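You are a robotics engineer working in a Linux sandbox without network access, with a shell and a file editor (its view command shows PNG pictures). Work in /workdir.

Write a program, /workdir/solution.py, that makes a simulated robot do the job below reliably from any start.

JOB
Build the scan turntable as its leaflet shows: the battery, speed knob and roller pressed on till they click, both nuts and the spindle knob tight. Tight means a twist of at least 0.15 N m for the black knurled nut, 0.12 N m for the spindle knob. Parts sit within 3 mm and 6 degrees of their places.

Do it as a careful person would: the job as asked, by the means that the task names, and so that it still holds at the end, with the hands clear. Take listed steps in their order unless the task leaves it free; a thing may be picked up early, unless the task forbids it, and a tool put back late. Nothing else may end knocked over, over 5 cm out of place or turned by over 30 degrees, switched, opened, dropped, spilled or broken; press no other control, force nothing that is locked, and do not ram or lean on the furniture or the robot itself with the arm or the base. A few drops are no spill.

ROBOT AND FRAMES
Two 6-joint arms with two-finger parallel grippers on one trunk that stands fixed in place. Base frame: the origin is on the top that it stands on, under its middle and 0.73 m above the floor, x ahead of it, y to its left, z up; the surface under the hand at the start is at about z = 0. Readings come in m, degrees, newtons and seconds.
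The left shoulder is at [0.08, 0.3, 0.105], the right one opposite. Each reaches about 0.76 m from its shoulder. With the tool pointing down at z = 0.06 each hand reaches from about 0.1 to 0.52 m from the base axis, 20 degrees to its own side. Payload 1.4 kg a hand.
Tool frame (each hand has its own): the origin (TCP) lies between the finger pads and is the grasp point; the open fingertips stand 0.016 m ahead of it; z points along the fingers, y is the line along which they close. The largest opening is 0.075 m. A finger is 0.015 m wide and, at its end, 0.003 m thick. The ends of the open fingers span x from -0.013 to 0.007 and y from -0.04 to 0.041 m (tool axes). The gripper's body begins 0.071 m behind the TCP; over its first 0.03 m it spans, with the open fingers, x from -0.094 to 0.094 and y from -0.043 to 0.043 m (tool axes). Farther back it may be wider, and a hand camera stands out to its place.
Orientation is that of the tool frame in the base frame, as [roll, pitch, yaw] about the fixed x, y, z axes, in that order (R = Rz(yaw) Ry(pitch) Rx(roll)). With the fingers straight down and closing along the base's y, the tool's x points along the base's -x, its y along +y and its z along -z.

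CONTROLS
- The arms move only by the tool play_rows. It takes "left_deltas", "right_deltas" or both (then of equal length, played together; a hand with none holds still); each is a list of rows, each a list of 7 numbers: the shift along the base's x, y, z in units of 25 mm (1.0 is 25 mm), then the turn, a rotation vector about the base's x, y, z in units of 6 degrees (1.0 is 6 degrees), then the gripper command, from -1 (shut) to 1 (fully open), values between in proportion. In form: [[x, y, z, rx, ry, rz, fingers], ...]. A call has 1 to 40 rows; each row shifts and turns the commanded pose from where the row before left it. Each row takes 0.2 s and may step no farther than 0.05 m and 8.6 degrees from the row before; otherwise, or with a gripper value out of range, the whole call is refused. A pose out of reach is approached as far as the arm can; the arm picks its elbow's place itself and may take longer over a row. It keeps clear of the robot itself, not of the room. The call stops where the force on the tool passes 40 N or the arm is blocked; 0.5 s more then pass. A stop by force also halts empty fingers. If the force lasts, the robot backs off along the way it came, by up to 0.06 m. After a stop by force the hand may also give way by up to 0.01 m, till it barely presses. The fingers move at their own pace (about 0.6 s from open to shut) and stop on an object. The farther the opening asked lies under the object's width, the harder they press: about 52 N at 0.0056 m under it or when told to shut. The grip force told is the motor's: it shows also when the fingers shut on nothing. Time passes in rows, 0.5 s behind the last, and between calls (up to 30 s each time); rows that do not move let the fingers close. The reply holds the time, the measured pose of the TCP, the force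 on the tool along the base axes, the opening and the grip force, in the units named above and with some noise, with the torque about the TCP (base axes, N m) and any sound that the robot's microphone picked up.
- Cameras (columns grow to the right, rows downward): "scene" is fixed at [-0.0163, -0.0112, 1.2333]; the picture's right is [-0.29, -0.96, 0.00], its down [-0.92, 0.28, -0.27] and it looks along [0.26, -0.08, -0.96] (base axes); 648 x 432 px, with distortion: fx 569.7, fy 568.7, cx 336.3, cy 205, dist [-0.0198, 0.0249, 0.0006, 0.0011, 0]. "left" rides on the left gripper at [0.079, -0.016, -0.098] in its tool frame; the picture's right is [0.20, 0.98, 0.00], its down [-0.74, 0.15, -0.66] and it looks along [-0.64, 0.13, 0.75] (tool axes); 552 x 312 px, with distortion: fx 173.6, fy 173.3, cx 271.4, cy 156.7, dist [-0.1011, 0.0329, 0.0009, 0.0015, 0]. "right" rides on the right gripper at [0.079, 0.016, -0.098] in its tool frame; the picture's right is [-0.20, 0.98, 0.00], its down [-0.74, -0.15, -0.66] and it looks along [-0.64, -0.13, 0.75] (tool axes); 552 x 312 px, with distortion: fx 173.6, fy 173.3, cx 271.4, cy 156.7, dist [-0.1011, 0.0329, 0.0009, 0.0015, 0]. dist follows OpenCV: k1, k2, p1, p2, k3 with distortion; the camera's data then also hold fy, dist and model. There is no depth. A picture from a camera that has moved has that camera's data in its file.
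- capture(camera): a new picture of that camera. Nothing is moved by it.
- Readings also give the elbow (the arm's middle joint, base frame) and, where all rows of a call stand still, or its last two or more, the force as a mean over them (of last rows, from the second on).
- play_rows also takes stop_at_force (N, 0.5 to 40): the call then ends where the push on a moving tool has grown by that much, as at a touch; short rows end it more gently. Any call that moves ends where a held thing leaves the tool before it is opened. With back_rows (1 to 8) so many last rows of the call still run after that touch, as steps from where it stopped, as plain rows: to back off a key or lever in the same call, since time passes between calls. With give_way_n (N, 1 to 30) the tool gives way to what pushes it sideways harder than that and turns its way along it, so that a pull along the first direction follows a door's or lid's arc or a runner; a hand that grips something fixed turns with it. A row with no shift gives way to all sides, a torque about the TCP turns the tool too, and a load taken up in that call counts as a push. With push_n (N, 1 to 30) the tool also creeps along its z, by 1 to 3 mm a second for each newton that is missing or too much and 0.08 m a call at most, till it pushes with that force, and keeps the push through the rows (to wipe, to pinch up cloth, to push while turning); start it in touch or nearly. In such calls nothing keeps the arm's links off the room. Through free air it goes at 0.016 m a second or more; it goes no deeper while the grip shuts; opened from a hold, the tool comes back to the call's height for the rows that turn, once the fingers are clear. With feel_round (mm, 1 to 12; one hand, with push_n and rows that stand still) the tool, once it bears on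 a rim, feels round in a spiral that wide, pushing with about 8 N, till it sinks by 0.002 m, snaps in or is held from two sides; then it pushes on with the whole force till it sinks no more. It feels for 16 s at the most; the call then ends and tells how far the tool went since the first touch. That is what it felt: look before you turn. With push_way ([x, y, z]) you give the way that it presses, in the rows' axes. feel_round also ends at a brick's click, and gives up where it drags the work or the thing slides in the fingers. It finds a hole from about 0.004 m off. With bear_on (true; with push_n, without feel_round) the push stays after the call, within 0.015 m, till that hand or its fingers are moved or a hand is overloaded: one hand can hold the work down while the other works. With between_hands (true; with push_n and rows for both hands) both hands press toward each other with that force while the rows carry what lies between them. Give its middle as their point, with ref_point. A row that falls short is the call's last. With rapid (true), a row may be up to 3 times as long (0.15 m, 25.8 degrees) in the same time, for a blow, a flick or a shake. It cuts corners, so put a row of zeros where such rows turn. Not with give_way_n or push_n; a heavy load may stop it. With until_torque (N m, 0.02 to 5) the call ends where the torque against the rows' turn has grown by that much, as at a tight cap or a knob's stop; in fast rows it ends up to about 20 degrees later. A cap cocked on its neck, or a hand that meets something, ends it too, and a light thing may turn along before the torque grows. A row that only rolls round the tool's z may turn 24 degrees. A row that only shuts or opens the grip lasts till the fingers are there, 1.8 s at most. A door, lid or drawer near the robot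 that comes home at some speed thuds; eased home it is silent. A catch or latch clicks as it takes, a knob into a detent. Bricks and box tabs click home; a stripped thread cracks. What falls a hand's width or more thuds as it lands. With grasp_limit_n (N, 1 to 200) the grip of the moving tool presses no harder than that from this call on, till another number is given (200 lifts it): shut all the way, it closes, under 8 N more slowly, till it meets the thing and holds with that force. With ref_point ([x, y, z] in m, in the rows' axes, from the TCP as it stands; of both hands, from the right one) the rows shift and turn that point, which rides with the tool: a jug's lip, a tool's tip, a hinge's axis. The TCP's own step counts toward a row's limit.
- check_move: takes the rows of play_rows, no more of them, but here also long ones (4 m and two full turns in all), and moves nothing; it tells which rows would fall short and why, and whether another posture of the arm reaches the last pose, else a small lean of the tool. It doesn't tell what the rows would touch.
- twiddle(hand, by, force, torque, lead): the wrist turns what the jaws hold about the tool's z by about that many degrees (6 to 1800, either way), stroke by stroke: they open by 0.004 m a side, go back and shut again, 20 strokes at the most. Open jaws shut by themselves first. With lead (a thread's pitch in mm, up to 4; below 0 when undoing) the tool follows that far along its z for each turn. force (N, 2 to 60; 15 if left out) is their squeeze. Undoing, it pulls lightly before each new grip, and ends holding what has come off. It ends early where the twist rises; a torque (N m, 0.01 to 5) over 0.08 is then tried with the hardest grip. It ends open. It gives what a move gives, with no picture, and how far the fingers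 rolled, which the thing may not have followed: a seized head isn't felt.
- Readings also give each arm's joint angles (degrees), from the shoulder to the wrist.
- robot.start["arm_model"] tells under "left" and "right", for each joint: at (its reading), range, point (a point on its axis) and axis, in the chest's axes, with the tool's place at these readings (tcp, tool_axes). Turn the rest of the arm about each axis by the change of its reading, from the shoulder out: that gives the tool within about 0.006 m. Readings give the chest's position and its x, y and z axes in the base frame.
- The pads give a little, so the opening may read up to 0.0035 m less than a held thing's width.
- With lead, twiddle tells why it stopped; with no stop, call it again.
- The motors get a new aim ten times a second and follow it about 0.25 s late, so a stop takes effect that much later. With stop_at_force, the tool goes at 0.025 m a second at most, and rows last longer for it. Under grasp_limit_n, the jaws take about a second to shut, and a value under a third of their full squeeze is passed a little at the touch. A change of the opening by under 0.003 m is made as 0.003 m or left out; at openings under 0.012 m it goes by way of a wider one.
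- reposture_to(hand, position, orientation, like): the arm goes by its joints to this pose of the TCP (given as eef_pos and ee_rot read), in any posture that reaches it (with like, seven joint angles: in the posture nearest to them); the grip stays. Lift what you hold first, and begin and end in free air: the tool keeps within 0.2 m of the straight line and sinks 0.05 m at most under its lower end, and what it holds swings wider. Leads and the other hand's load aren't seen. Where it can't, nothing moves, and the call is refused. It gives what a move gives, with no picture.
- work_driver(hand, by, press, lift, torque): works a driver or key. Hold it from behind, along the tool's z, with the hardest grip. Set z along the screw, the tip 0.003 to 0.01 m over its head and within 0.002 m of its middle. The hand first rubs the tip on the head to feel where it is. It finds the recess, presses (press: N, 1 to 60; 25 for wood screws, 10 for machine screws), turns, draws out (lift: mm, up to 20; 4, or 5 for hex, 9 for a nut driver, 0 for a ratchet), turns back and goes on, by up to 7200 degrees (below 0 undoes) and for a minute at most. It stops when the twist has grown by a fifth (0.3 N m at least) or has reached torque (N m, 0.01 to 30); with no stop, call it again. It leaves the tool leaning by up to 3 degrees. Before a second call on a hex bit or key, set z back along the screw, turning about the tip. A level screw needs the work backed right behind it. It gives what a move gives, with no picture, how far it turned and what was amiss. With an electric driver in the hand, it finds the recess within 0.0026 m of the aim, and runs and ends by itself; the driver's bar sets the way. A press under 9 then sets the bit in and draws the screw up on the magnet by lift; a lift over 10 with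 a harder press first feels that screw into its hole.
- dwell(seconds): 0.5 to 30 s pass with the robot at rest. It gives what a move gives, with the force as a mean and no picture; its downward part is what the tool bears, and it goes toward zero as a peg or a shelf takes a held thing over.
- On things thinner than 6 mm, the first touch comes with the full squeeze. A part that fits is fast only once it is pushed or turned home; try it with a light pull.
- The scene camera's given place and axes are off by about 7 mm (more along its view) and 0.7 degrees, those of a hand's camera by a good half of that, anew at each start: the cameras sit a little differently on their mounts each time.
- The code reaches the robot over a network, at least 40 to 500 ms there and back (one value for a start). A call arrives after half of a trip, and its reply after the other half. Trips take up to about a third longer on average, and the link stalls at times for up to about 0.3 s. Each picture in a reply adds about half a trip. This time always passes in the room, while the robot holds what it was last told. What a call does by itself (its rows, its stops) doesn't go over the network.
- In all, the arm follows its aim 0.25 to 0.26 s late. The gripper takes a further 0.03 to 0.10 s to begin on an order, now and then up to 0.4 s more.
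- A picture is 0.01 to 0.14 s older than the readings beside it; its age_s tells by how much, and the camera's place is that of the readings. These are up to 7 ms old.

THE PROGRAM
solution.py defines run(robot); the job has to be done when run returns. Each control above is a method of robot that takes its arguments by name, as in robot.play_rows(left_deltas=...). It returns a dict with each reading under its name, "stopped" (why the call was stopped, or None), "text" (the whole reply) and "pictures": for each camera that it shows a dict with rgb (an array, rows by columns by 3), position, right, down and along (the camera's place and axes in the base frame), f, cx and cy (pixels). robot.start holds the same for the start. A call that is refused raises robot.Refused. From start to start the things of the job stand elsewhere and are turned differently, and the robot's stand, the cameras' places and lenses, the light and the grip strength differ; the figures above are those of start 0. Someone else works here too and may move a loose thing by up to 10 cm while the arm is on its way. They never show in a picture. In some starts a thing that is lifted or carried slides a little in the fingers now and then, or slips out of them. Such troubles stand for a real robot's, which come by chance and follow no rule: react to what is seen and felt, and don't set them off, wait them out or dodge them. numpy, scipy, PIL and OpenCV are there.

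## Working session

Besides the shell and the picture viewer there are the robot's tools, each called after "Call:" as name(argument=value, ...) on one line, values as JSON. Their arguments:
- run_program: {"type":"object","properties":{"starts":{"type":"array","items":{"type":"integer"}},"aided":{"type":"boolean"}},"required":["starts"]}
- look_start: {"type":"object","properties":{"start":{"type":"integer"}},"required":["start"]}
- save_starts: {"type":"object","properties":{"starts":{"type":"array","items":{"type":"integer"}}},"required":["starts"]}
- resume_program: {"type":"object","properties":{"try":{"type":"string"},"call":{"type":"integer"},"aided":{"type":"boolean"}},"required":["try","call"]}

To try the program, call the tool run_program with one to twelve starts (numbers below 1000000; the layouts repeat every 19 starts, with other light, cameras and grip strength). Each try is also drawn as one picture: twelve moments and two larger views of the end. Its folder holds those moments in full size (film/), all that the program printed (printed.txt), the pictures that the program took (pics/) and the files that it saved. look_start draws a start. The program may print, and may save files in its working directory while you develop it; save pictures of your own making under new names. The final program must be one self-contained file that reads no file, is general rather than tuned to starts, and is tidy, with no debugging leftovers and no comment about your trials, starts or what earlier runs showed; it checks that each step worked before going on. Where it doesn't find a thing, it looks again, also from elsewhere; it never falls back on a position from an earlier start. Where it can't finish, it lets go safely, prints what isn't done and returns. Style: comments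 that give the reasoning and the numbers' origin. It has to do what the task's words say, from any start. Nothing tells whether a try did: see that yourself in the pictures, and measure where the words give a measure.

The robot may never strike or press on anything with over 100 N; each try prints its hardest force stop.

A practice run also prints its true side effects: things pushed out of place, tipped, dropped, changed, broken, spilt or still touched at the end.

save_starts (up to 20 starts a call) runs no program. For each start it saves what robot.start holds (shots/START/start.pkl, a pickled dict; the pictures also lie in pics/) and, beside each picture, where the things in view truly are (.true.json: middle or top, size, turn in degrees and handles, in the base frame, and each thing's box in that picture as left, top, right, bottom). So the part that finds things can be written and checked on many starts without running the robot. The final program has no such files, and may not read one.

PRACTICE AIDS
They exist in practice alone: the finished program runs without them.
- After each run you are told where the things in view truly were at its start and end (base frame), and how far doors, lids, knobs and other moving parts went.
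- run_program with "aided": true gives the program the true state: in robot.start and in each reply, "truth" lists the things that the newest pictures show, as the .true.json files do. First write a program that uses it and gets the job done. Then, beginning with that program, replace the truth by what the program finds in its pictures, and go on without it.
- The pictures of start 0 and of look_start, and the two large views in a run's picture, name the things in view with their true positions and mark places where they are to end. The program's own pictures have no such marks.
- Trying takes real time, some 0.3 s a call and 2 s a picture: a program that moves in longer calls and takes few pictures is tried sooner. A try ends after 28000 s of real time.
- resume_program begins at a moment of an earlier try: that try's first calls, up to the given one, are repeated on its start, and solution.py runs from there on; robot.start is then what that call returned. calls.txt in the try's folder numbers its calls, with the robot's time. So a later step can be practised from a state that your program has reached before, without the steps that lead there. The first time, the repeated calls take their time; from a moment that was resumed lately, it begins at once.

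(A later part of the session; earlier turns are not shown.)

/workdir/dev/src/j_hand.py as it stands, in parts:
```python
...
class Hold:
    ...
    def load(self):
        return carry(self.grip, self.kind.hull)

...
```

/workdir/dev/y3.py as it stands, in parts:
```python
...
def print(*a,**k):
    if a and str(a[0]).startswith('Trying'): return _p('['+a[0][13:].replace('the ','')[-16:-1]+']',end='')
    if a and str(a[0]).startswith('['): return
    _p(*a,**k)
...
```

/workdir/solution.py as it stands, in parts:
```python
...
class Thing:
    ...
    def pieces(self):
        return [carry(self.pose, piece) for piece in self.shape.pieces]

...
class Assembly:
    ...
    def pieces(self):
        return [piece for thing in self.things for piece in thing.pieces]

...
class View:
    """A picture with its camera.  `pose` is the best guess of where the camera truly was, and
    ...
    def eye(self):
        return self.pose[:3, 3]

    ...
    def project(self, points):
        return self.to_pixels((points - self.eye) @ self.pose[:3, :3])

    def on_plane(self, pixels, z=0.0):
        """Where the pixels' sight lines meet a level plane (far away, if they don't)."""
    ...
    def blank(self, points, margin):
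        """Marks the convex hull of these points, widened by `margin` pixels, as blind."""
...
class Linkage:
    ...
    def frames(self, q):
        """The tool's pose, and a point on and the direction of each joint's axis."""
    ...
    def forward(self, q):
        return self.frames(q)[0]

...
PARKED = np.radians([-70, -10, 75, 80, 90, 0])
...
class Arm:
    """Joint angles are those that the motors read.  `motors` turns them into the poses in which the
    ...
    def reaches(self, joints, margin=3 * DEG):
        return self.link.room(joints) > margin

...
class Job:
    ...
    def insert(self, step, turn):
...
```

```bash
cd /workdir/dev; cat src/d_view.py | sed -n 1,90p; ls ../runs/040_start64/pics | head; cat mock.py | head -80
```

```text
# ---------------------------------------------------------------------------
# Pictures, and fitting a shape's edges to one.
# ---------------------------------------------------------------------------

def sample(image, pixels):
    """Interpolated values of an image at an array of (column, row)."""
    grid = pixels.reshape(-1, pixels.shape[-2], 2).astype(np.float32)
    out = cv2.remap(image, grid, None, cv2.INTER_CUBIC, borderMode=cv2.BORDER_REPLICATE)
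    return out.reshape(pixels.shape[:-1] + image.shape[2:])


class View:
    """A picture with its camera.  `pose` is the best guess of where the camera truly was, and
    `blind` marks the pixels in which the robot is in the way."""

    def __init__(self, picture):
        self.rgb = np.asarray(picture['rgb'], np.float32)
        left, _, right = np.linalg.svd(np.array([picture[k] for k in ('right', 'down', 'along')], float).T)
        self.told = self.pose = pose(picture['position'], left @ right)
        self.focus = np.array([picture['f'], picture.get('fy', picture['f'])])
        self.centre = np.array([picture['cx'], picture['cy']])
        self.dist = np.array(picture.get('dist', np.zeros(5)), float)
        self.size = np.array(self.rgb.shape[1::-1])
        self.blind = np.zeros(self.rgb.shape[:2], np.uint8)
        self.arm = self.joints = None  # Of a hand's camera.

    @property
    def eye(self):
        return self.pose[:3, 3]

    def to_pixels(self, local):
        """Pixels of points in the camera's frame (OpenCV's lens model)."""
        x, y = (local[..., i] / np.maximum(local[..., 2], MM) for i in (0, 1))
        k1, k2, p1, p2, k3 = self.dist
        r2 = np.minimum(x * x + y * y, 4)  # Beyond the picture's corners the polynomial means nothing.
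        gain = 1 + r2 * (k1 + r2 * (k2 + r2 * k3))
        bent = [x * gain + 2 * p1 * x * y + p2 * (r2 + 2 * x * x), y * gain + p1 * (r2 + 2 * y * y) + 2 * p2 * x * y]
        return np.stack(bent, -1) * self.focus + self.centre

    def project(self, points):
        return self.to_pixels((points - self.eye) @ self.pose[:3, :3])

    def on_plane(self, pixels, z=0.0):
        """Where the pixels' sight lines meet a level plane (far away, if they don't)."""
        pixels = np.asarray(pixels, float)
        matrix = np.array([[self.focus[0], 0, self.centre[0]], [0, self.focus[1], self.centre[1]], [0, 0, 1]])
        flat = cv2.undistortPointsIter(pixels.reshape(-1, 1, 2), matrix, self.dist, None, None, (3, 20, 1e-6))
        rays = np.c_[flat[:, 0], np.ones(len(flat))] @ self.pose[:3, :3].T
        points = self.eye + rays * ((z - self.eye[2]) / np.minimum(rays[:, 2:], -1e-3))
        return points.reshape(pixels.shape[:-1] + (3,))

    def shows(self, pixels, border=3):
        inside = ((pixels >= border) & (pixels < self.size - 1 - border)).all(-1)
        whole = np.clip(pixels + 0.5, 0, self.size - 1).astype(int)
        return inside & (self.blind[whole[..., 1], whole[..., 0]] == 0)

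    def blank(self, points, margin):
        """Marks the convex hull of these points, widened by `margin` pixels, as blind."""
        local = (points - self.eye) @ self.pose[:3, :3]
        pixels = self.to_pixels(local[local[:, 2] > 10 * MM])
        if len(pixels) > 2:
            hull = cv2.convexHull(np.clip(pixels, -5000, 5000).round().astype(np.int32))
            cv2.fillConvexPoly(self.blind, hull, 1)
            cv2.polylines(self.blind, [hull], True, 1, 2 * margin)

    def edge_marks(self, shape, place, others=()):
        """The shape's edge points that show here: world points, their pixels, the edges' normals
        in the picture (pointing outward where the edge has a sign), and the signs."""
        rows = Thing(shape, place).edges(self.eye)
        points, ways = rows[:, :3], rows[:, 3:6]
        pixels = self.project(points)
        seen = self.shows(pixels)
        for other in others:
            seen[seen] = ~other.hides(points[seen], self.eye)
        points, pixels, ways = points[seen], pixels[seen], ways[seen]
        along = unit(self.project(points + 0.1 * MM * ways) - pixels)
        return points, pixels, along[:, ::-1] * [-1, 1], rows[seen, 6]

    def edge_profiles(self, pixels, normals, signs, reach):
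        """Strength of the colour step across each mark, at offsets of up to `reach` pixels, and
        the local brightness, against which a step is weighed."""
        offsets = np.arange(-reach - 1, reach + 1.1, 0.5)
        line = pixels[:, None] + offsets[:, None] * normals[:, None]
        along = (normals[:, ::-1] * [-1, 1])[:, None]
        colours = sum(sample(self.rgb, line + k * along) for k in (-1, 0, 1)) / 3
        step = (colours[:, 4:] - colours[:, :-4]) / 2
        strength = np.where(signs[:, None] == 0, np.sqrt((step * step).mean(2)),
                            np.maximum(signs[:, None] * step.mean(2), 0))
000_left.json
000_left.png
000_right.json
000_right.png
000_scene.json
000_scene.png
004_scene.json
004_scene.png
008_left.json
008_left.png
"""kinematic stand-in with perfect sight, to catch crashes and planning gaps before a real run"""
import os; os.environ['OMP_NUM_THREADS']='1'; os.environ['OPENBLAS_NUM_THREADS']='1'
import sys,pickle,json,glob,numpy as np
sys.path.insert(0,'/workdir'); import importlib; S=importlib.import_module('solution')
class F:
    def __init__(s,view,shape,guess,doubt,*a,**k): s.pose,s.doubt,s.match,s.count=guess,doubt,.9,100
S.Fit=S.search_fit=F; S.Calibration.learn=lambda s,v:True; S.checkpoint=lambda o:0
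def _stock(s,view):
    s.overview=type('O',(),dict(is_bare=lambda *a:True))()
    if not hasattr(s,'once'): s.once=1; s.loose=[S.Sighting(S.TNAME[t['name']],S.standing(*t['centre'][:2],np.radians(t['yaw']))) for t in M.truth if t['name'] in S.TNAME]
def _exam(s,view,c):
    for t in s.loose: t.worth,t.doubt=1.5,np.eye(6)
S.Table.leads=lambda *a:[]; S.Table.blind_spots=lambda s:[]; S.Table.take_stock=_stock; S.Table.examine=_exam; S.find_base=lambda *a:[S.standing(*b['centre'][:2],np.radians(b['yaw'])) for b in M.truth if 'base' in b['name']][0]
S.Table.chart=lambda s,v:setattr(s,'fixtures',S.MAST.pieces+S.find_leaflets(v,s.base))
G=dict(w=0,ins=None,turn=0)
def wrap(cls,name,before):
    f=getattr(cls,name)
    def g(s,*a,**k): before(s,*a); return f(s,*a,**k)
    setattr(cls,name,g)
def on_pick(s,move):
    G.update(w=move.width-.002,ins=None,turn=0); M.truth[:]=[t for t in M.truth if np.hypot(*(np.array(t['centre'][:2])-move.part.pose[:2,3]))>.01]
wrap(S.Job,'pick',on_pick); wrap(S.Insertion,'run',lambda s,*a:G.update(ins=s,n=0)); wrap(S.Insertion,'peck',lambda s,*a:G.update(n=G['n']+1)); wrap(S.Job,'let_go',lambda s:G.update(ins=None)); wrap(S.Job,'tighten',lambda s:G.update(ins=None))
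class Mock:
    Refused=ValueError
    def __init__(s,st):
        s.start=pickle.load(open(f'/workdir/shots/{st}/start.pkl','rb')); s.truth=[]
        for f in sorted(glob.glob(f'/workdir/shots/{st}/pics/*.true.json'))[::-1]: s.truth+=[t for t in json.load(open(f))['things'] if not any(t['centre']==u['centre'] for u in s.truth)]
        b=[t for t in s.truth if 'base' in t['name']][0]; s.r=dict(s.start); s.start['truth']=[]
        for n,k in S.TNAME.items():   # the lists are cut at 16: put what is missing on free spots
            for _ in range(sum(st.kind is k for st in S.STEPS)-sum(t['name']==n for t in s.truth)):
                p=max(([x,y] for x in np.arange(.15,.45,.03) for y in np.arange(-.5,.2,.03)),key=lambda p:min(np.hypot(p[0]-t['centre'][0],p[1]-t['centre'][1])-max(t['size'][:2])*.6 for t in s.truth))
                s.truth.append(dict(name=n,centre=p+[0],yaw=0,tilt=0,foot_top_z=[0,.02],size=[.02]*3))
        s.k={d:S.Arm(s,d) for d in('left','right')}; s.T={d:a.tool for d,a in s.k.items()}
    def play_rows(s,**kw):
        s.r['heard']=None; s.r['stopped']=None
        for d in s.T:
            if d+'_deltas' not in kw: continue
            for row in kw[d+'_deltas']:
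                st=np.array(row[:6])*np.repeat([.025,6*S.DEG],3); assert S.length(st[:3])<=.05 and S.length(st[3:])<=8.6*S.DEG,row
                s.T[d]=S.nudged(s.T[d],st); s.r[d+'_opening']=max(G['w'],(row[6]+1)/2*.075)
                if row[6]==-1 and 'until_torque' in kw:
                    G['turn']-=st[5]
                    if G['turn']>38: s.r['stopped']='torque grew'; break
            T=s.T[d]; I=G['ins']; f=0
            if I:
                floor=I.step.rim if G['n']<3 else I.step.rim-.003 if I.step.finish=='screw' and not G['turn'] else I.step.seat
                pen=max(0,floor-(T@I.hold.grip)[2,3]); T=S.raised(T,pen); f=pen*600
                if f>16: s.r['heard']='snap'
            s.r[d+'_wrist_force']=[0,0,f]; s.r[d+'_ft_torque']=[0,0,.05+.5*(G['turn']>38 and 'until_torque' not in kw)]
            if s.r['stopped']: s.T[d]=T
            s.r[d+'_eef_pos']=T[:3,3]; s.r[d+'_ee_rot']=S.Rotation.from_matrix(T[:3,:3]).as_euler('xyz',degrees=True); s.r[d+'_joint angles']=np.insert(np.degrees(s.k[d].motors.inverse(T)),2,0); s.__dict__.setdefault('M',{})[d]=T
        return dict(s.r,pictures={})
    def check_move(s,**k): return dict(text='')
    def capture(s,camera):
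        p=dict(s.start['pictures'][camera])
        if camera!='scene':
            C=s.M[camera]@s.k[camera].told_mount; p.update(position=C[:3,3],right=C[:3,0],down=C[:3,1],along=C[:3,2])
        return dict(pictures={camera:p},truth=s.truth)
if __name__=='__main__':
    os.chdir('/tmp'); S.SLACK=S.SLACK*0
    for st in sys.argv[1:]: print('== start',st); M=Mock(int(st)); S.run(M)
```

```bash
cd /workdir/dev; python - <<'E'
import json,glob,numpy as np,pickle,re
L=[]
for d in sorted(glob.glob('../shots/*/start.pkl'),key=lambda s:int(s.split('/')[2])):
    S=pickle.load(open(d,'rb')); p=S['pictures']['scene']
    print(d.split('/')[2], np.round(p['position'],2), np.round(p['along'],2), round(p['f']), p['rgb'].shape)
E
```

```text
0 [-0.02 -0.01  1.23] [ 0.26 -0.08 -0.96] 570 (432, 648, 3)
1 [ 0.02 -0.35  1.05] [ 0.24  0.3  -0.92] 548 (432, 648, 3)
2 [ 0.05 -0.08  1.11] [ 0.24  0.05 -0.97] 590 (432, 648, 3)
3 [-0.07 -0.1   1.08] [ 0.29 -0.01 -0.96] 564 (432, 648, 3)
4 [ 0.01 -0.03  1.15] [ 0.2   0.03 -0.98] 515 (432, 648, 3)
5 [ 0.12 -0.23  1.03] [ 0.21  0.12 -0.97] 483 (432, 648, 3)
6 [-0.05 -0.02  1.02] [ 0.37  0.02 -0.93] 590 (432, 648, 3)
7 [-0.01  0.14  1.  ] [ 0.26 -0.18 -0.95] 441 (432, 648, 3)
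8 [-0.28 -0.06  1.41] [ 0.37 -0.01 -0.93] 590 (432, 648, 3)
9 [0.01 0.16 1.08] [ 0.19 -0.19 -0.96] 446 (432, 648, 3)
10 [ 0.01 -0.07  1.18] [ 0.22  0.01 -0.98] 559 (432, 648, 3)
11 [0.05 0.03 1.19] [ 0.15 -0.02 -0.99] 452 (432, 648, 3)
12 [-0.04 -0.06  1.07] [ 0.3   0.11 -0.95] 535 (432, 648, 3)
13 [ 0.05 -0.28  1.06] [ 0.21  0.28 -0.94] 434 (432, 648, 3)
14 [ 0.08 -0.11  1.16] [ 0.17  0.04 -0.98] 527 (432, 648, 3)
15 [-0.07  0.11  1.45] [ 0.22 -0.22 -0.95] 590 (432, 648, 3)
16 [-0.31  0.41  0.77] [ 0.59 -0.55 -0.59] 590 (432, 648, 3)
17 [-0.11  0.15  1.39] [ 0.32 -0.18 -0.93] 590 (432, 648, 3)
18 [0.05 0.07 1.09] [ 0.22 -0.17 -0.96] 587 (432, 648, 3)
64 [-0.44  0.93  1.28] [ 0.43 -0.56 -0.7 ] 590 (432, 648, 3)
100 [-0.1  -0.23  1.33] [ 0.33  0.11 -0.94] 590 (432, 648, 3)
101 [ 0.09 -0.02  1.07] [ 0.21  0.03 -0.98] 556 (432, 648, 3)
102 [0.08 0.15 1.03] [ 0.15 -0.16 -0.98] 412 (432, 648, 3)
103 [-0.06 -0.12  1.12] [ 0.26  0.03 -0.97] 493 (432, 648, 3)
104 [0.06 0.48 0.94] [ 0.19 -0.48 -0.85] 537 (432, 648, 3)
105 [-0.08  0.94  1.04] [ 0.24 -0.71 -0.66] 590 (432, 648, 3)
106 [ 0.02 -0.37  1.12] [ 0.3   0.25 -0.92] 590 (432, 648, 3)
107 [-0.05 -0.12  1.06] [ 0.26  0.18 -0.95] 480 (432, 648, 3)
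108 [-0.12 -0.04  1.4 ] [ 0.27 -0.02 -0.96] 590 (432, 648, 3)
109 [0.04 0.23 1.1 ] [ 0.26 -0.24 -0.94] 587 (432, 648, 3)
110 [ 0.15 -1.09  0.38] [ 0.11  0.94 -0.33] 507 (432, 648, 3)
111 [-0.27  0.69  1.08] [ 0.44 -0.59 -0.68] 590 (432, 648, 3)
112 [ 0.02 -0.1   1.09] [ 0.22  0.01 -0.98] 506 (432, 648, 3)
113 [-0.22  0.86  0.97] [ 0.41 -0.65 -0.65] 590 (432, 648, 3)
114 [-0.04 -0.38  1.22] [ 0.26  0.11 -0.96] 580 (432, 648, 3)
115 [ 0.01 -0.07  1.11] [ 0.22  0.04 -0.98] 482 (432, 648, 3)
116 [-0.06 -0.11  1.08] [ 0.36  0.05 -0.93] 590 (432, 648, 3)
117 [-0.15  0.08  1.41] [ 0.24 -0.13 -0.96] 590 (432, 648, 3)
118 [-0.05  0.08  1.12] [ 0.28 -0.08 -0.96] 503 (432, 648, 3)
200 [0.03 0.17 1.15] [ 0.16 -0.2  -0.97] 494 (432, 648, 3)
201 [ 0.05 -0.3   1.15] [ 0.28  0.18 -0.94] 590 (432, 648, 3)
202 [ 0.03 -0.02  1.09] [ 0.22  0.07 -0.97] 511 (432, 648, 3)
203 [-0.16 -0.32  1.36] [ 0.37  0.18 -0.91] 590 (432, 648, 3)
204 [-0.05 -0.38  1.45] [ 0.29  0.21 -0.93] 590 (432, 648, 3)
205 [-0.08  0.    1.47] [ 0.25 -0.13 -0.96] 590 (432, 648, 3)
206 [-0.14  0.38  0.91] [ 0.42 -0.52 -0.74] 588 (432, 648, 3)
207 [-0.01 -0.08  1.09] [ 0.25 -0.01 -0.97] 510 (432, 648, 3)
208 [ 0.01 -0.04  1.09] [ 0.29 -0.07 -0.95] 590 (432, 648, 3)
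209 [-0.01 -0.52  1.19] [ 0.26  0.26 -0.93] 561 (432, 648, 3)
210 [-0.   -0.02  1.1 ] [ 0.22  0.03 -0.98] 480 (432, 648, 3)
211 [0.09 0.27 1.06] [ 0.22 -0.33 -0.92] 590 (432, 648, 3)
212 [ 0.07 -0.24  1.09] [ 0.09  0.14 -0.99] 401 (432, 648, 3)
213 [ 0.04 -0.34  1.11] [ 0.27  0.22 -0.94] 576 (432, 648, 3)
214 [ 0.   -0.37  1.33] [ 0.24  0.21 -0.95] 590 (432, 648, 3)
215 [ 0.04 -0.11  1.04] [ 0.26  0.13 -0.96] 544 (432, 648, 3)
216 [0.1  0.04 1.05] [ 0.15 -0.08 -0.99] 443 (432, 648, 3)
217 [-0.04  0.05  1.12] [ 0.37 -0.04 -0.93] 590 (432, 648, 3)
218 [0.09 0.14 1.11] [ 0.1  -0.16 -0.98] 449 (432, 648, 3)
```

```bash
cd /workdir/dev; python - <<'E'
from PIL import Image
import numpy as np
fs=['../runs/040_start64/pics/004_scene.png']+[f'../shots/{s}/pics/000_scene.png' for s in (105,110,111,113,16)]
ims=[np.asarray(Image.open(f).convert('RGB')) for f in fs]
M=np.vstack([np.hstack(ims[i:i+2]) for i in (0,2,4)])
Image.fromarray(M).save('/workdir/v/a.png')
E
```

```text
(no output)
```

View /workdir/v/a.png

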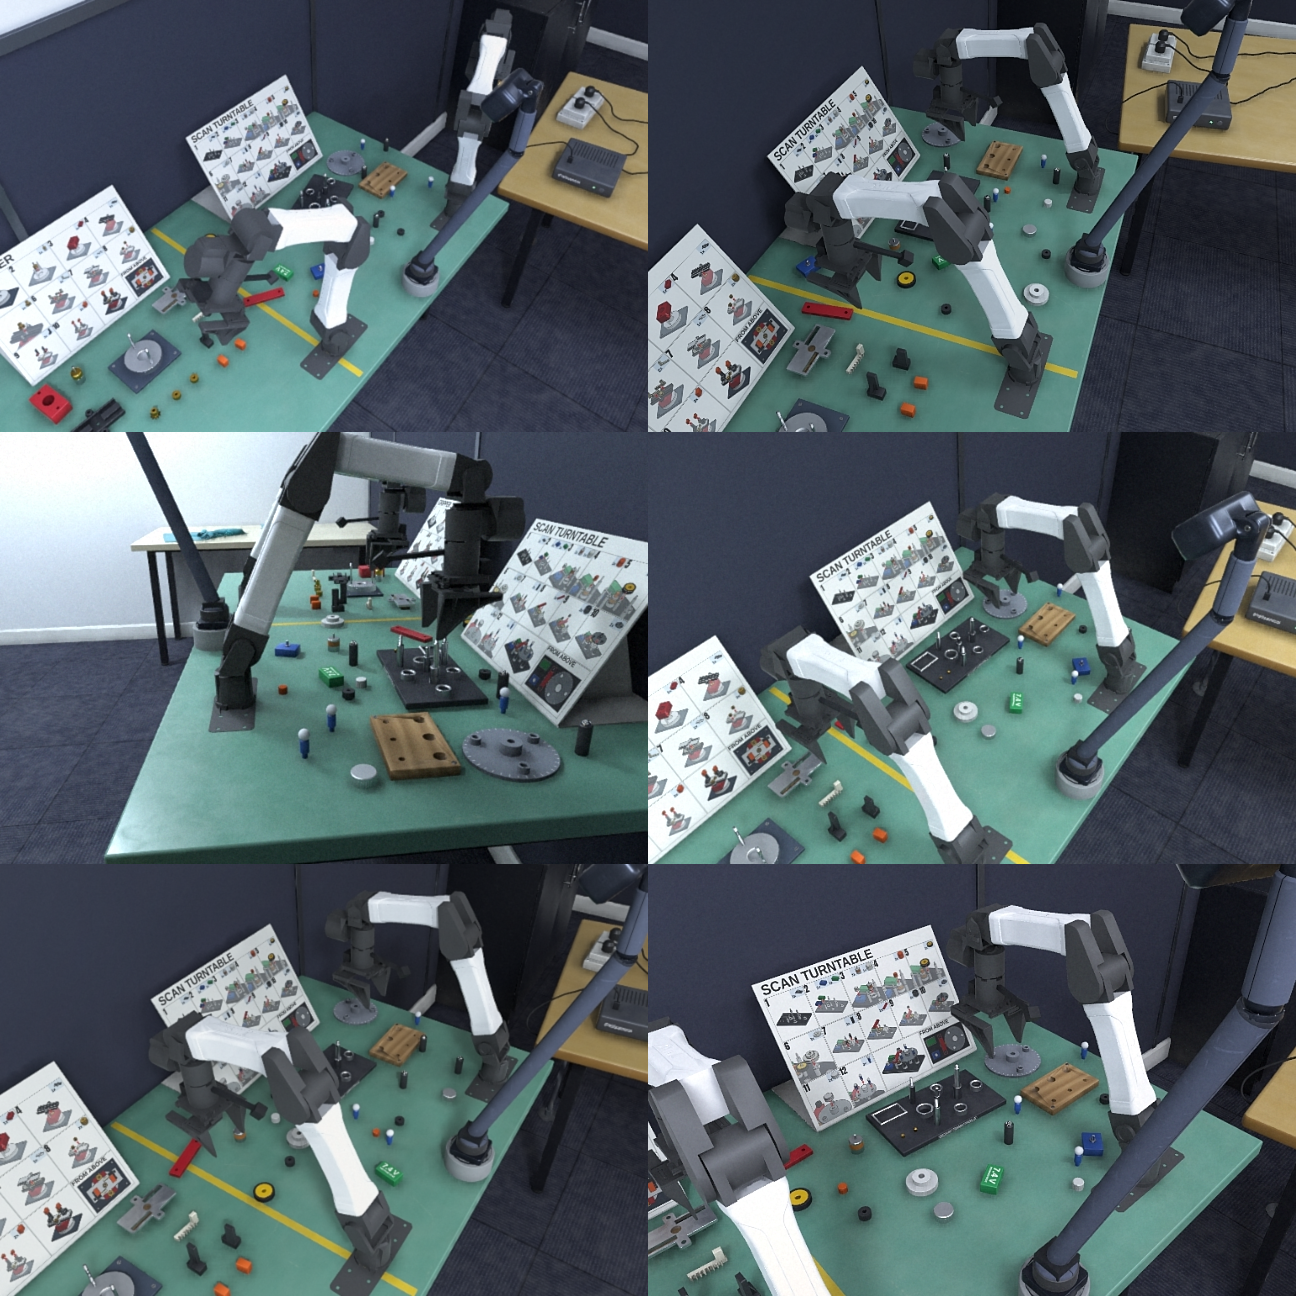

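```bash
cd /workdir/dev; sed -n 1,60p src/e_scan.py; cat > t103.py <<'E'
import sys,pickle,itertools,numpy as np
sys.path.insert(0,'/workdir'); import solution as S
from solution import *
class R: pass
def arms(st):
    r=R(); r.start=pickle.load(open(f'/workdir/shots/{st}/start.pkl','rb'))
    return r,[Arm(r,s) for s in('left','right')]
r,A=arms(0)
print(np.degrees(A[0].link.low).round(),np.degrees(A[0].link.high).round())
for a in A: print(a.link.frames(PARKED)[1].round(3), a.link.forward(PARKED)[:3,3].round(3), a.link.forward(PARKED)[:3,2].round(2))
pts=np.array([[x,y,0.01] for x in np.arange(.08,.52,.02) for y in np.arange(-.5,.3,.02)])
base=np.array([[x,y,0.03] for x in np.arange(.3,.48,.02) for y in np.arange(-.22,.08,.02)])
for st in (64,105,110,111,113,16,104,206,209,0,1):
    r,A=arms(st); v=View(r.start['pictures']['scene'])
    a=A[0] if v.eye[1]>0 else A[1]
    out=[]
    for sw,li,el in itertools.product((0,-35,-70,-100,-130,-145),(-50,-30,-10,10,30),(50,75,100)):
        q=np.radians([sw,li,el,80,90,0])
        if not a.reaches(q): continue
        a.joints=q; v.blind[:]=0
        for p in a.pieces(True): v.blank(p,3)
        f=lambda P:(v.blind[tuple(np.clip(v.project(P),0,v.size-1).astype(int)[:,::-1].T)]>0).mean()
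        out.append((f(pts)+f(base),f(pts),f(base),sw,li,el,*a.link.forward(q)[:3,3]))
    out.sort()
    print(st,v.eye.round(2),'now',[np.round(o[1:3],2) for o in out if o[3:6]==(-70,-10,75)])
    for o in [o for o in out if o[8]>.17][:5]: print('   ',np.round(o[1:],2))
E
python t103.py
```

```text
# ---------------------------------------------------------------------------
# Finding things: each kind is drawn into the picture, to see where it explains the colours.
# ---------------------------------------------------------------------------

# A tone is log brightness, log red over green, and log blue over green, all counted from the
# mat's, so that exposure and colour cast drop out.  These are the measured tones of upper faces.
TONES = {'white': (0.5, 0.31, 0.1), 'chrome': (0.2, 0.3, 0.1), 'metal': (0.05, 0.28, 0.11), 'grey': (-0.25, 0.28, 0.17),
         'dark': (-0.6, 0.24, 0.12), 'black': (-0.75, 0.23, 0.13), 'hole': (-1, 0.25, 0.12),
         'blue': (-0.22, -0.05, 0.62), 'green': (-0.25, -0.38, -0.28), 'print': (0.15, 0.08, -0.05),
         'yellow': (-0.05, 0.5, -1.1), 'orange': (-0.15, 0.98, -0.41), 'copper': (-0.1, 0.75, -0.25),
         'red': (-0.38, 1.41, 0.23), 'wood': (0.05, 0.57, -0.25), 'mirror': (0.28, 0.14, 0.07)}
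SHADE = np.array([-0.4, -0.1, -0.05])  # What a side face differs by.
ROUGHLY = spread(3 * MM, 3 * DEG)
TONE_WEIGHTS = np.float32([1, 2.5, 2.5])  # Brightness varies 2.5 times as much as hue does.


def grown(mask, pixels):
    return cv2.dilate(mask.astype(np.uint8), cv2.getStructuringElement(cv2.MORPH_ELLIPSE, (2 * pixels + 1,) * 2)) > 0


def astray(place):
    """Whether a part at this place does not stand on the mat, as it does at first."""
    return lean_of(place) > 6 * DEG or place[2, 3] > 5 * MM


def underneath(kind, place):
    """The point under the middle of a part at this place, at the height at which it rests."""
    return np.r_[carry(place, kind.middle[None])[0, :2], max(0.0, carry(place, kind.hull)[:, 2].min())]


class Sighting(Thing):
    """`gain` is how much of the picture's difference from bare mat the thing explains;
    `quality`, up to 1, how fully it does so, and how clear of other things it stands.  `worth`
    is how far it is believed, and `doubt` the covariance of its pose."""
    upside_down = False  # Then `pose` is that of an upright part with the same outline.

    def __init__(self, shape, place, gain=0.0, quality=0.5):
        super().__init__(shape, place)
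        self.gain, self.quality, self.worth, self.doubt = gain, quality, quality, ROUGHLY

    @property
    def fallen(self):
        return self.upside_down or astray(self.pose)


class Scan:
    """The tones of a view, but for the pixels that the `known` convex pieces cover."""
    BORDER = 4

    def __init__(self, view, known=()):
        self.view = view = copy.copy(view)
        view.blind = view.blind.copy()
        for piece in known:
            view.blank(piece, 1)
        tones = np.log(view.rgb + 12) @ np.float32([[1 / 3, 1, 0], [1 / 3, -1, -1], [1 / 3, 0, 1]])
        green = (tones[..., 1] < -0.15) & (np.abs(tones[..., 2] + 0.13) < 0.15)
        self.tones = tones - np.median(tones[green], 0) if green.any() else tones
        # Shadows only darken the mat; glare brightens it and washes out its colour.
[-148.  -88.    2.  -88.    2. -118.] [173. 118. 175.  88. 178. 118.]
[[0.06 0.3  0.06]
 [0.07 0.32 0.1 ]
 [0.05 0.28 0.36]
 [0.12 0.46 0.52]
 [0.13 0.5  0.46]
 [0.13 0.5  0.46]] [0.15 0.56 0.3 ] [ 0.2   0.54 -0.82]
[[ 0.06 -0.3   0.06]
 [ 0.07 -0.32  0.1 ]
 [ 0.05 -0.28  0.36]
 [ 0.12 -0.46  0.52]
 [ 0.13 -0.5   0.46]
 [ 0.13 -0.5   0.46]] [ 0.15 -0.56  0.3 ] [ 0.2  -0.54 -0.82]
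64 [-0.44  0.93  1.28] now [array([0.35, 0.33])]
    [   0.05    0.   -130.     30.     50.     -0.21    0.62    0.19]
    [   0.06    0.   -100.     30.     50.     -0.01    0.72    0.19]
    [  0.1    0.   -70.    30.    50.     0.2    0.7    0.19]
    [   0.12    0.   -130.     10.     75.     -0.15    0.55    0.2 ]
    [   0.13    0.   -130.     10.     50.     -0.18    0.58    0.33]
105 [-0.08  0.94  1.04] now [array([0.47, 0.59])]
    [   0.02    0.   -130.     30.     50.     -0.21    0.62    0.19]
    [   0.05    0.   -100.     30.     50.     -0.01    0.72    0.19]
    [   0.08    0.   -130.     10.     50.     -0.18    0.58    0.33]
    [   0.08    0.   -130.     10.     75.     -0.15    0.55    0.2 ]
    [  0.12   0.   -70.    30.    50.     0.2    0.7    0.19]
110 [ 0.15 -1.09  0.38] now [array([0.09, 0.  ])]
    [   0.04    0.   -130.     30.     50.     -0.21   -0.62    0.19]
    [   0.05    0.   -130.     10.     50.     -0.18   -0.58    0.33]
    [   0.05    0.   -130.     10.     75.     -0.15   -0.55    0.2 ]
    [   0.05    0.   -130.    -10.     50.     -0.11   -0.51    0.43]
    [   0.05    0.   -130.    -10.     75.     -0.12   -0.51    0.3 ]
111 [-0.27  0.69  1.08] now [array([0.32, 0.08])]
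    [   0.02    0.   -130.     30.     50.     -0.21    0.62    0.19]
    [   0.03    0.   -100.     30.     50.     -0.01    0.72    0.19]
    [  0.05   0.   -70.    30.    50.     0.2    0.7    0.19]
    [   0.09    0.   -130.     10.     75.     -0.15    0.55    0.2 ]
    [   0.09    0.   -130.     10.     50.     -0.18    0.58    0.33]
113 [-0.22  0.86  0.97] now [array([0.52, 0.82])]
    [   0.04    0.   -130.     30.     50.     -0.21    0.62    0.19]
    [   0.08    0.   -100.     30.     50.     -0.01    0.72    0.19]
    [   0.15    0.   -130.     10.     75.     -0.15    0.55    0.2 ]
    [  0.15   0.   -70.    30.    50.     0.2    0.7    0.19]
    [   0.17    0.   -130.     10.     50.     -0.18    0.58    0.33]
16 [-0.31  0.41  0.77] now [array([0.23, 0.06])]
    [   0.      0.   -130.     30.     50.     -0.21    0.62    0.19]
    [   0.      0.   -100.     30.     50.     -0.01    0.72    0.19]
    [  0.     0.   -70.    30.    50.     0.2    0.7    0.19]
    [  0.05   0.   -35.    30.    50.     0.41   0.54   0.19]
    [   0.07    0.   -100.     10.     50.     -0.      0.66    0.33]
104 [0.06 0.48 0.94] now [array([0.07, 0.  ])]
    [   0.01    0.   -130.     10.     50.     -0.18    0.58    0.33]
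    [   0.01    0.   -130.     10.     75.     -0.15    0.55    0.2 ]
    [   0.01    0.   -130.     30.     50.     -0.21    0.62    0.19]
    [   0.01    0.   -100.     30.     50.     -0.01    0.72    0.19]
    [  0.01   0.   -70.    30.    50.     0.2    0.7    0.19]
206 [-0.14  0.38  0.91] now [array([0.12, 0.  ])]
    [   0.      0.   -130.     10.     50.     -0.18    0.58    0.33]
    [   0.      0.   -130.     10.     75.     -0.15    0.55    0.2 ]
    [   0.      0.   -130.     30.     50.     -0.21    0.62    0.19]
    [   0.      0.   -100.     10.     50.     -0.      0.66    0.33]
    [   0.      0.   -100.     10.     75.      0.      0.62    0.2 ]
209 [-0.01 -0.52  1.19] now [array([0.21, 0.  ])]
    [   0.02    0.   -130.     10.     50.     -0.18   -0.58    0.33]
    [   0.02    0.   -130.     10.     75.     -0.15   -0.55    0.2 ]
    [   0.02    0.   -130.     30.     50.     -0.21   -0.62    0.19]
    [   0.05    0.   -100.     30.     50.     -0.01   -0.72    0.19]
    [  0.05   0.     0.   -50.    50.     0.06  -0.3    0.52]
0 [-0.02 -0.01  1.23] now [array([0.08, 0.  ])]
    [   0.03    0.   -130.     30.     50.     -0.21   -0.62    0.19]
    [   0.04    0.   -130.     10.     50.     -0.18   -0.58    0.33]
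    [   0.04    0.   -130.     10.     75.     -0.15   -0.55    0.2 ]
    [  0.05   0.     0.   -50.    50.     0.06  -0.3    0.52]
    [   0.05    0.   -100.     30.     50.     -0.01   -0.72    0.19]
1 [ 0.02 -0.35  1.05] now [array([0.15, 0.  ])]
    [   0.02    0.   -130.     10.     50.     -0.18   -0.58    0.33]
    [   0.02    0.   -130.     10.     75.     -0.15   -0.55    0.2 ]
    [   0.02    0.   -130.     30.     50.     -0.21   -0.62    0.19]
    [   0.04    0.   -100.     30.     50.     -0.01   -0.72    0.19]
    [  0.04   0.     0.   -50.    50.     0.06  -0.3    0.52]
```

```bash
cd /workdir/dev; cat > t104.py <<'E'
import sys,pickle,itertools,glob,numpy as np
sys.path.insert(0,'/workdir'); import solution as S
from solution import *
class R: pass
def arms(st):
    r=R(); r.start=pickle.load(open(f'/workdir/shots/{st}/start.pkl','rb'))
    return r,[Arm(r,s) for s in('left','right')]
r,A=arms(64); v=View(r.start['pictures']['scene'])
print('side table',v.on_plane([[497,187],[570,73]],0).round(2),'cabinet foot',v.on_plane([[450,140],[530,150]],-.73).round(2))
r,A=arms(105); v=View(r.start['pictures']['scene'])
print('side table',v.on_plane([[467,143],[480,23]],0).round(2),'cabinet foot',v.on_plane([[345,95],[440,125]],-.73).round(2))
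pts=np.array([[x,y,0.01] for x in np.arange(.08,.52,.02) for y in np.arange(-.5,.3,.02)])
sts=[int(d.split('/')[2]) for d in glob.glob('../shots/*/start.pkl')]
D={st:arms(st) for st in sts}
for q in ([-70,-10,75,80],[-100,20,55,80],[-100,30,50,80],[-115,20,55,80],[-115,25,50,80],[-130,20,55,80],[-115,25,50,60],[-115,30,50,60],[-115,35,50,45]):
    q=np.radians(q+[90,0]); F={}
    for st,(r,A) in D.items():
        v=View(r.start['pictures']['scene'])
        for a in A:
            a.joints=q
            for p in a.pieces(True): v.blank(p,1)
        F[st]=(v.blind[tuple(np.clip(v.project(pts),0,v.size-1).astype(int)[:,::-1].T)]>0).mean()
    print(np.degrees(q[:4]).round(),A[0].link.forward(q)[:3,3].round(2),'mean %.3f'%np.mean(list(F.values())),[(k,round(float(F[k]),2)) for k in sorted(F,key=lambda k:-F[k])[:6]])
E
python t104.py; python - <<'E'
from PIL import Image
import numpy as np,glob
fs=[f'/workdir/shots/{s}/pics/000_scene.png' for s in (7,9,11,13,102,104,206,209,211,212,216,218)]
ims=[np.asarray(Image.open(f).convert('RGB').resize((432,288))) for f in fs]
M=np.vstack([np.hstack(ims[i:i+3]) for i in (0,3,6,9)])
Image.fromarray(M).save('/workdir/v/a.png')
E
```

```text
side table [[-0.01 -0.47  0.  ]
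 [ 0.06 -1.26  0.  ]] cabinet foot [[ 0.61 -1.46 -0.73]
 [ 0.22 -1.64 -0.73]]
side table [[ 0.02 -0.56  0.  ]
 [ 0.11 -1.41  0.  ]] cabinet foot [[ 0.83 -1.85 -0.73]
 [ 0.25 -1.73 -0.73]]
[-70. -10.  75.  80.] [0.15 0.56 0.3 ] mean 0.128 [(113, 0.55), (105, 0.51), (64, 0.4), (111, 0.37), (16, 0.3), (209, 0.22)]
[-100.   20.   55.   80.] [-0.01  0.69  0.24] mean 0.065 [(113, 0.19), (64, 0.16), (105, 0.13), (111, 0.11), (8, 0.09), (203, 0.09)]
[-100.   30.   50.   80.] [-0.01  0.72  0.19] mean 0.059 [(113, 0.12), (64, 0.11), (105, 0.09), (8, 0.08), (203, 0.08), (111, 0.07)]
[-115.   20.   55.   80.] [-0.11  0.66  0.24] mean 0.054 [(113, 0.15), (64, 0.14), (111, 0.1), (105, 0.09), (8, 0.08), (203, 0.07)]
[-115.   25.   50.   80.] [-0.12  0.68  0.23] mean 0.051 [(113, 0.12), (64, 0.12), (111, 0.08), (105, 0.08), (8, 0.07), (203, 0.06)]
[-130.   20.   55.   80.] [-0.19  0.6   0.24] mean 0.047 [(64, 0.13), (113, 0.13), (111, 0.09), (105, 0.08), (16, 0.07), (8, 0.07)]
[-115.   25.   50.   60.] [-0.15  0.75  0.26] mean 0.051 [(113, 0.12), (64, 0.12), (111, 0.08), (105, 0.08), (8, 0.07), (203, 0.06)]
[-115.   30.   50.   60.] [-0.15  0.76  0.22] mean 0.048 [(113, 0.1), (64, 0.1), (8, 0.07), (105, 0.07), (111, 0.07), (203, 0.06)]
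[-115.   35.   50.   45.] [-0.18  0.81  0.21] mean 0.047 [(64, 0.09), (113, 0.08), (8, 0.07), (111, 0.06), (105, 0.06), (110, 0.06)]
```

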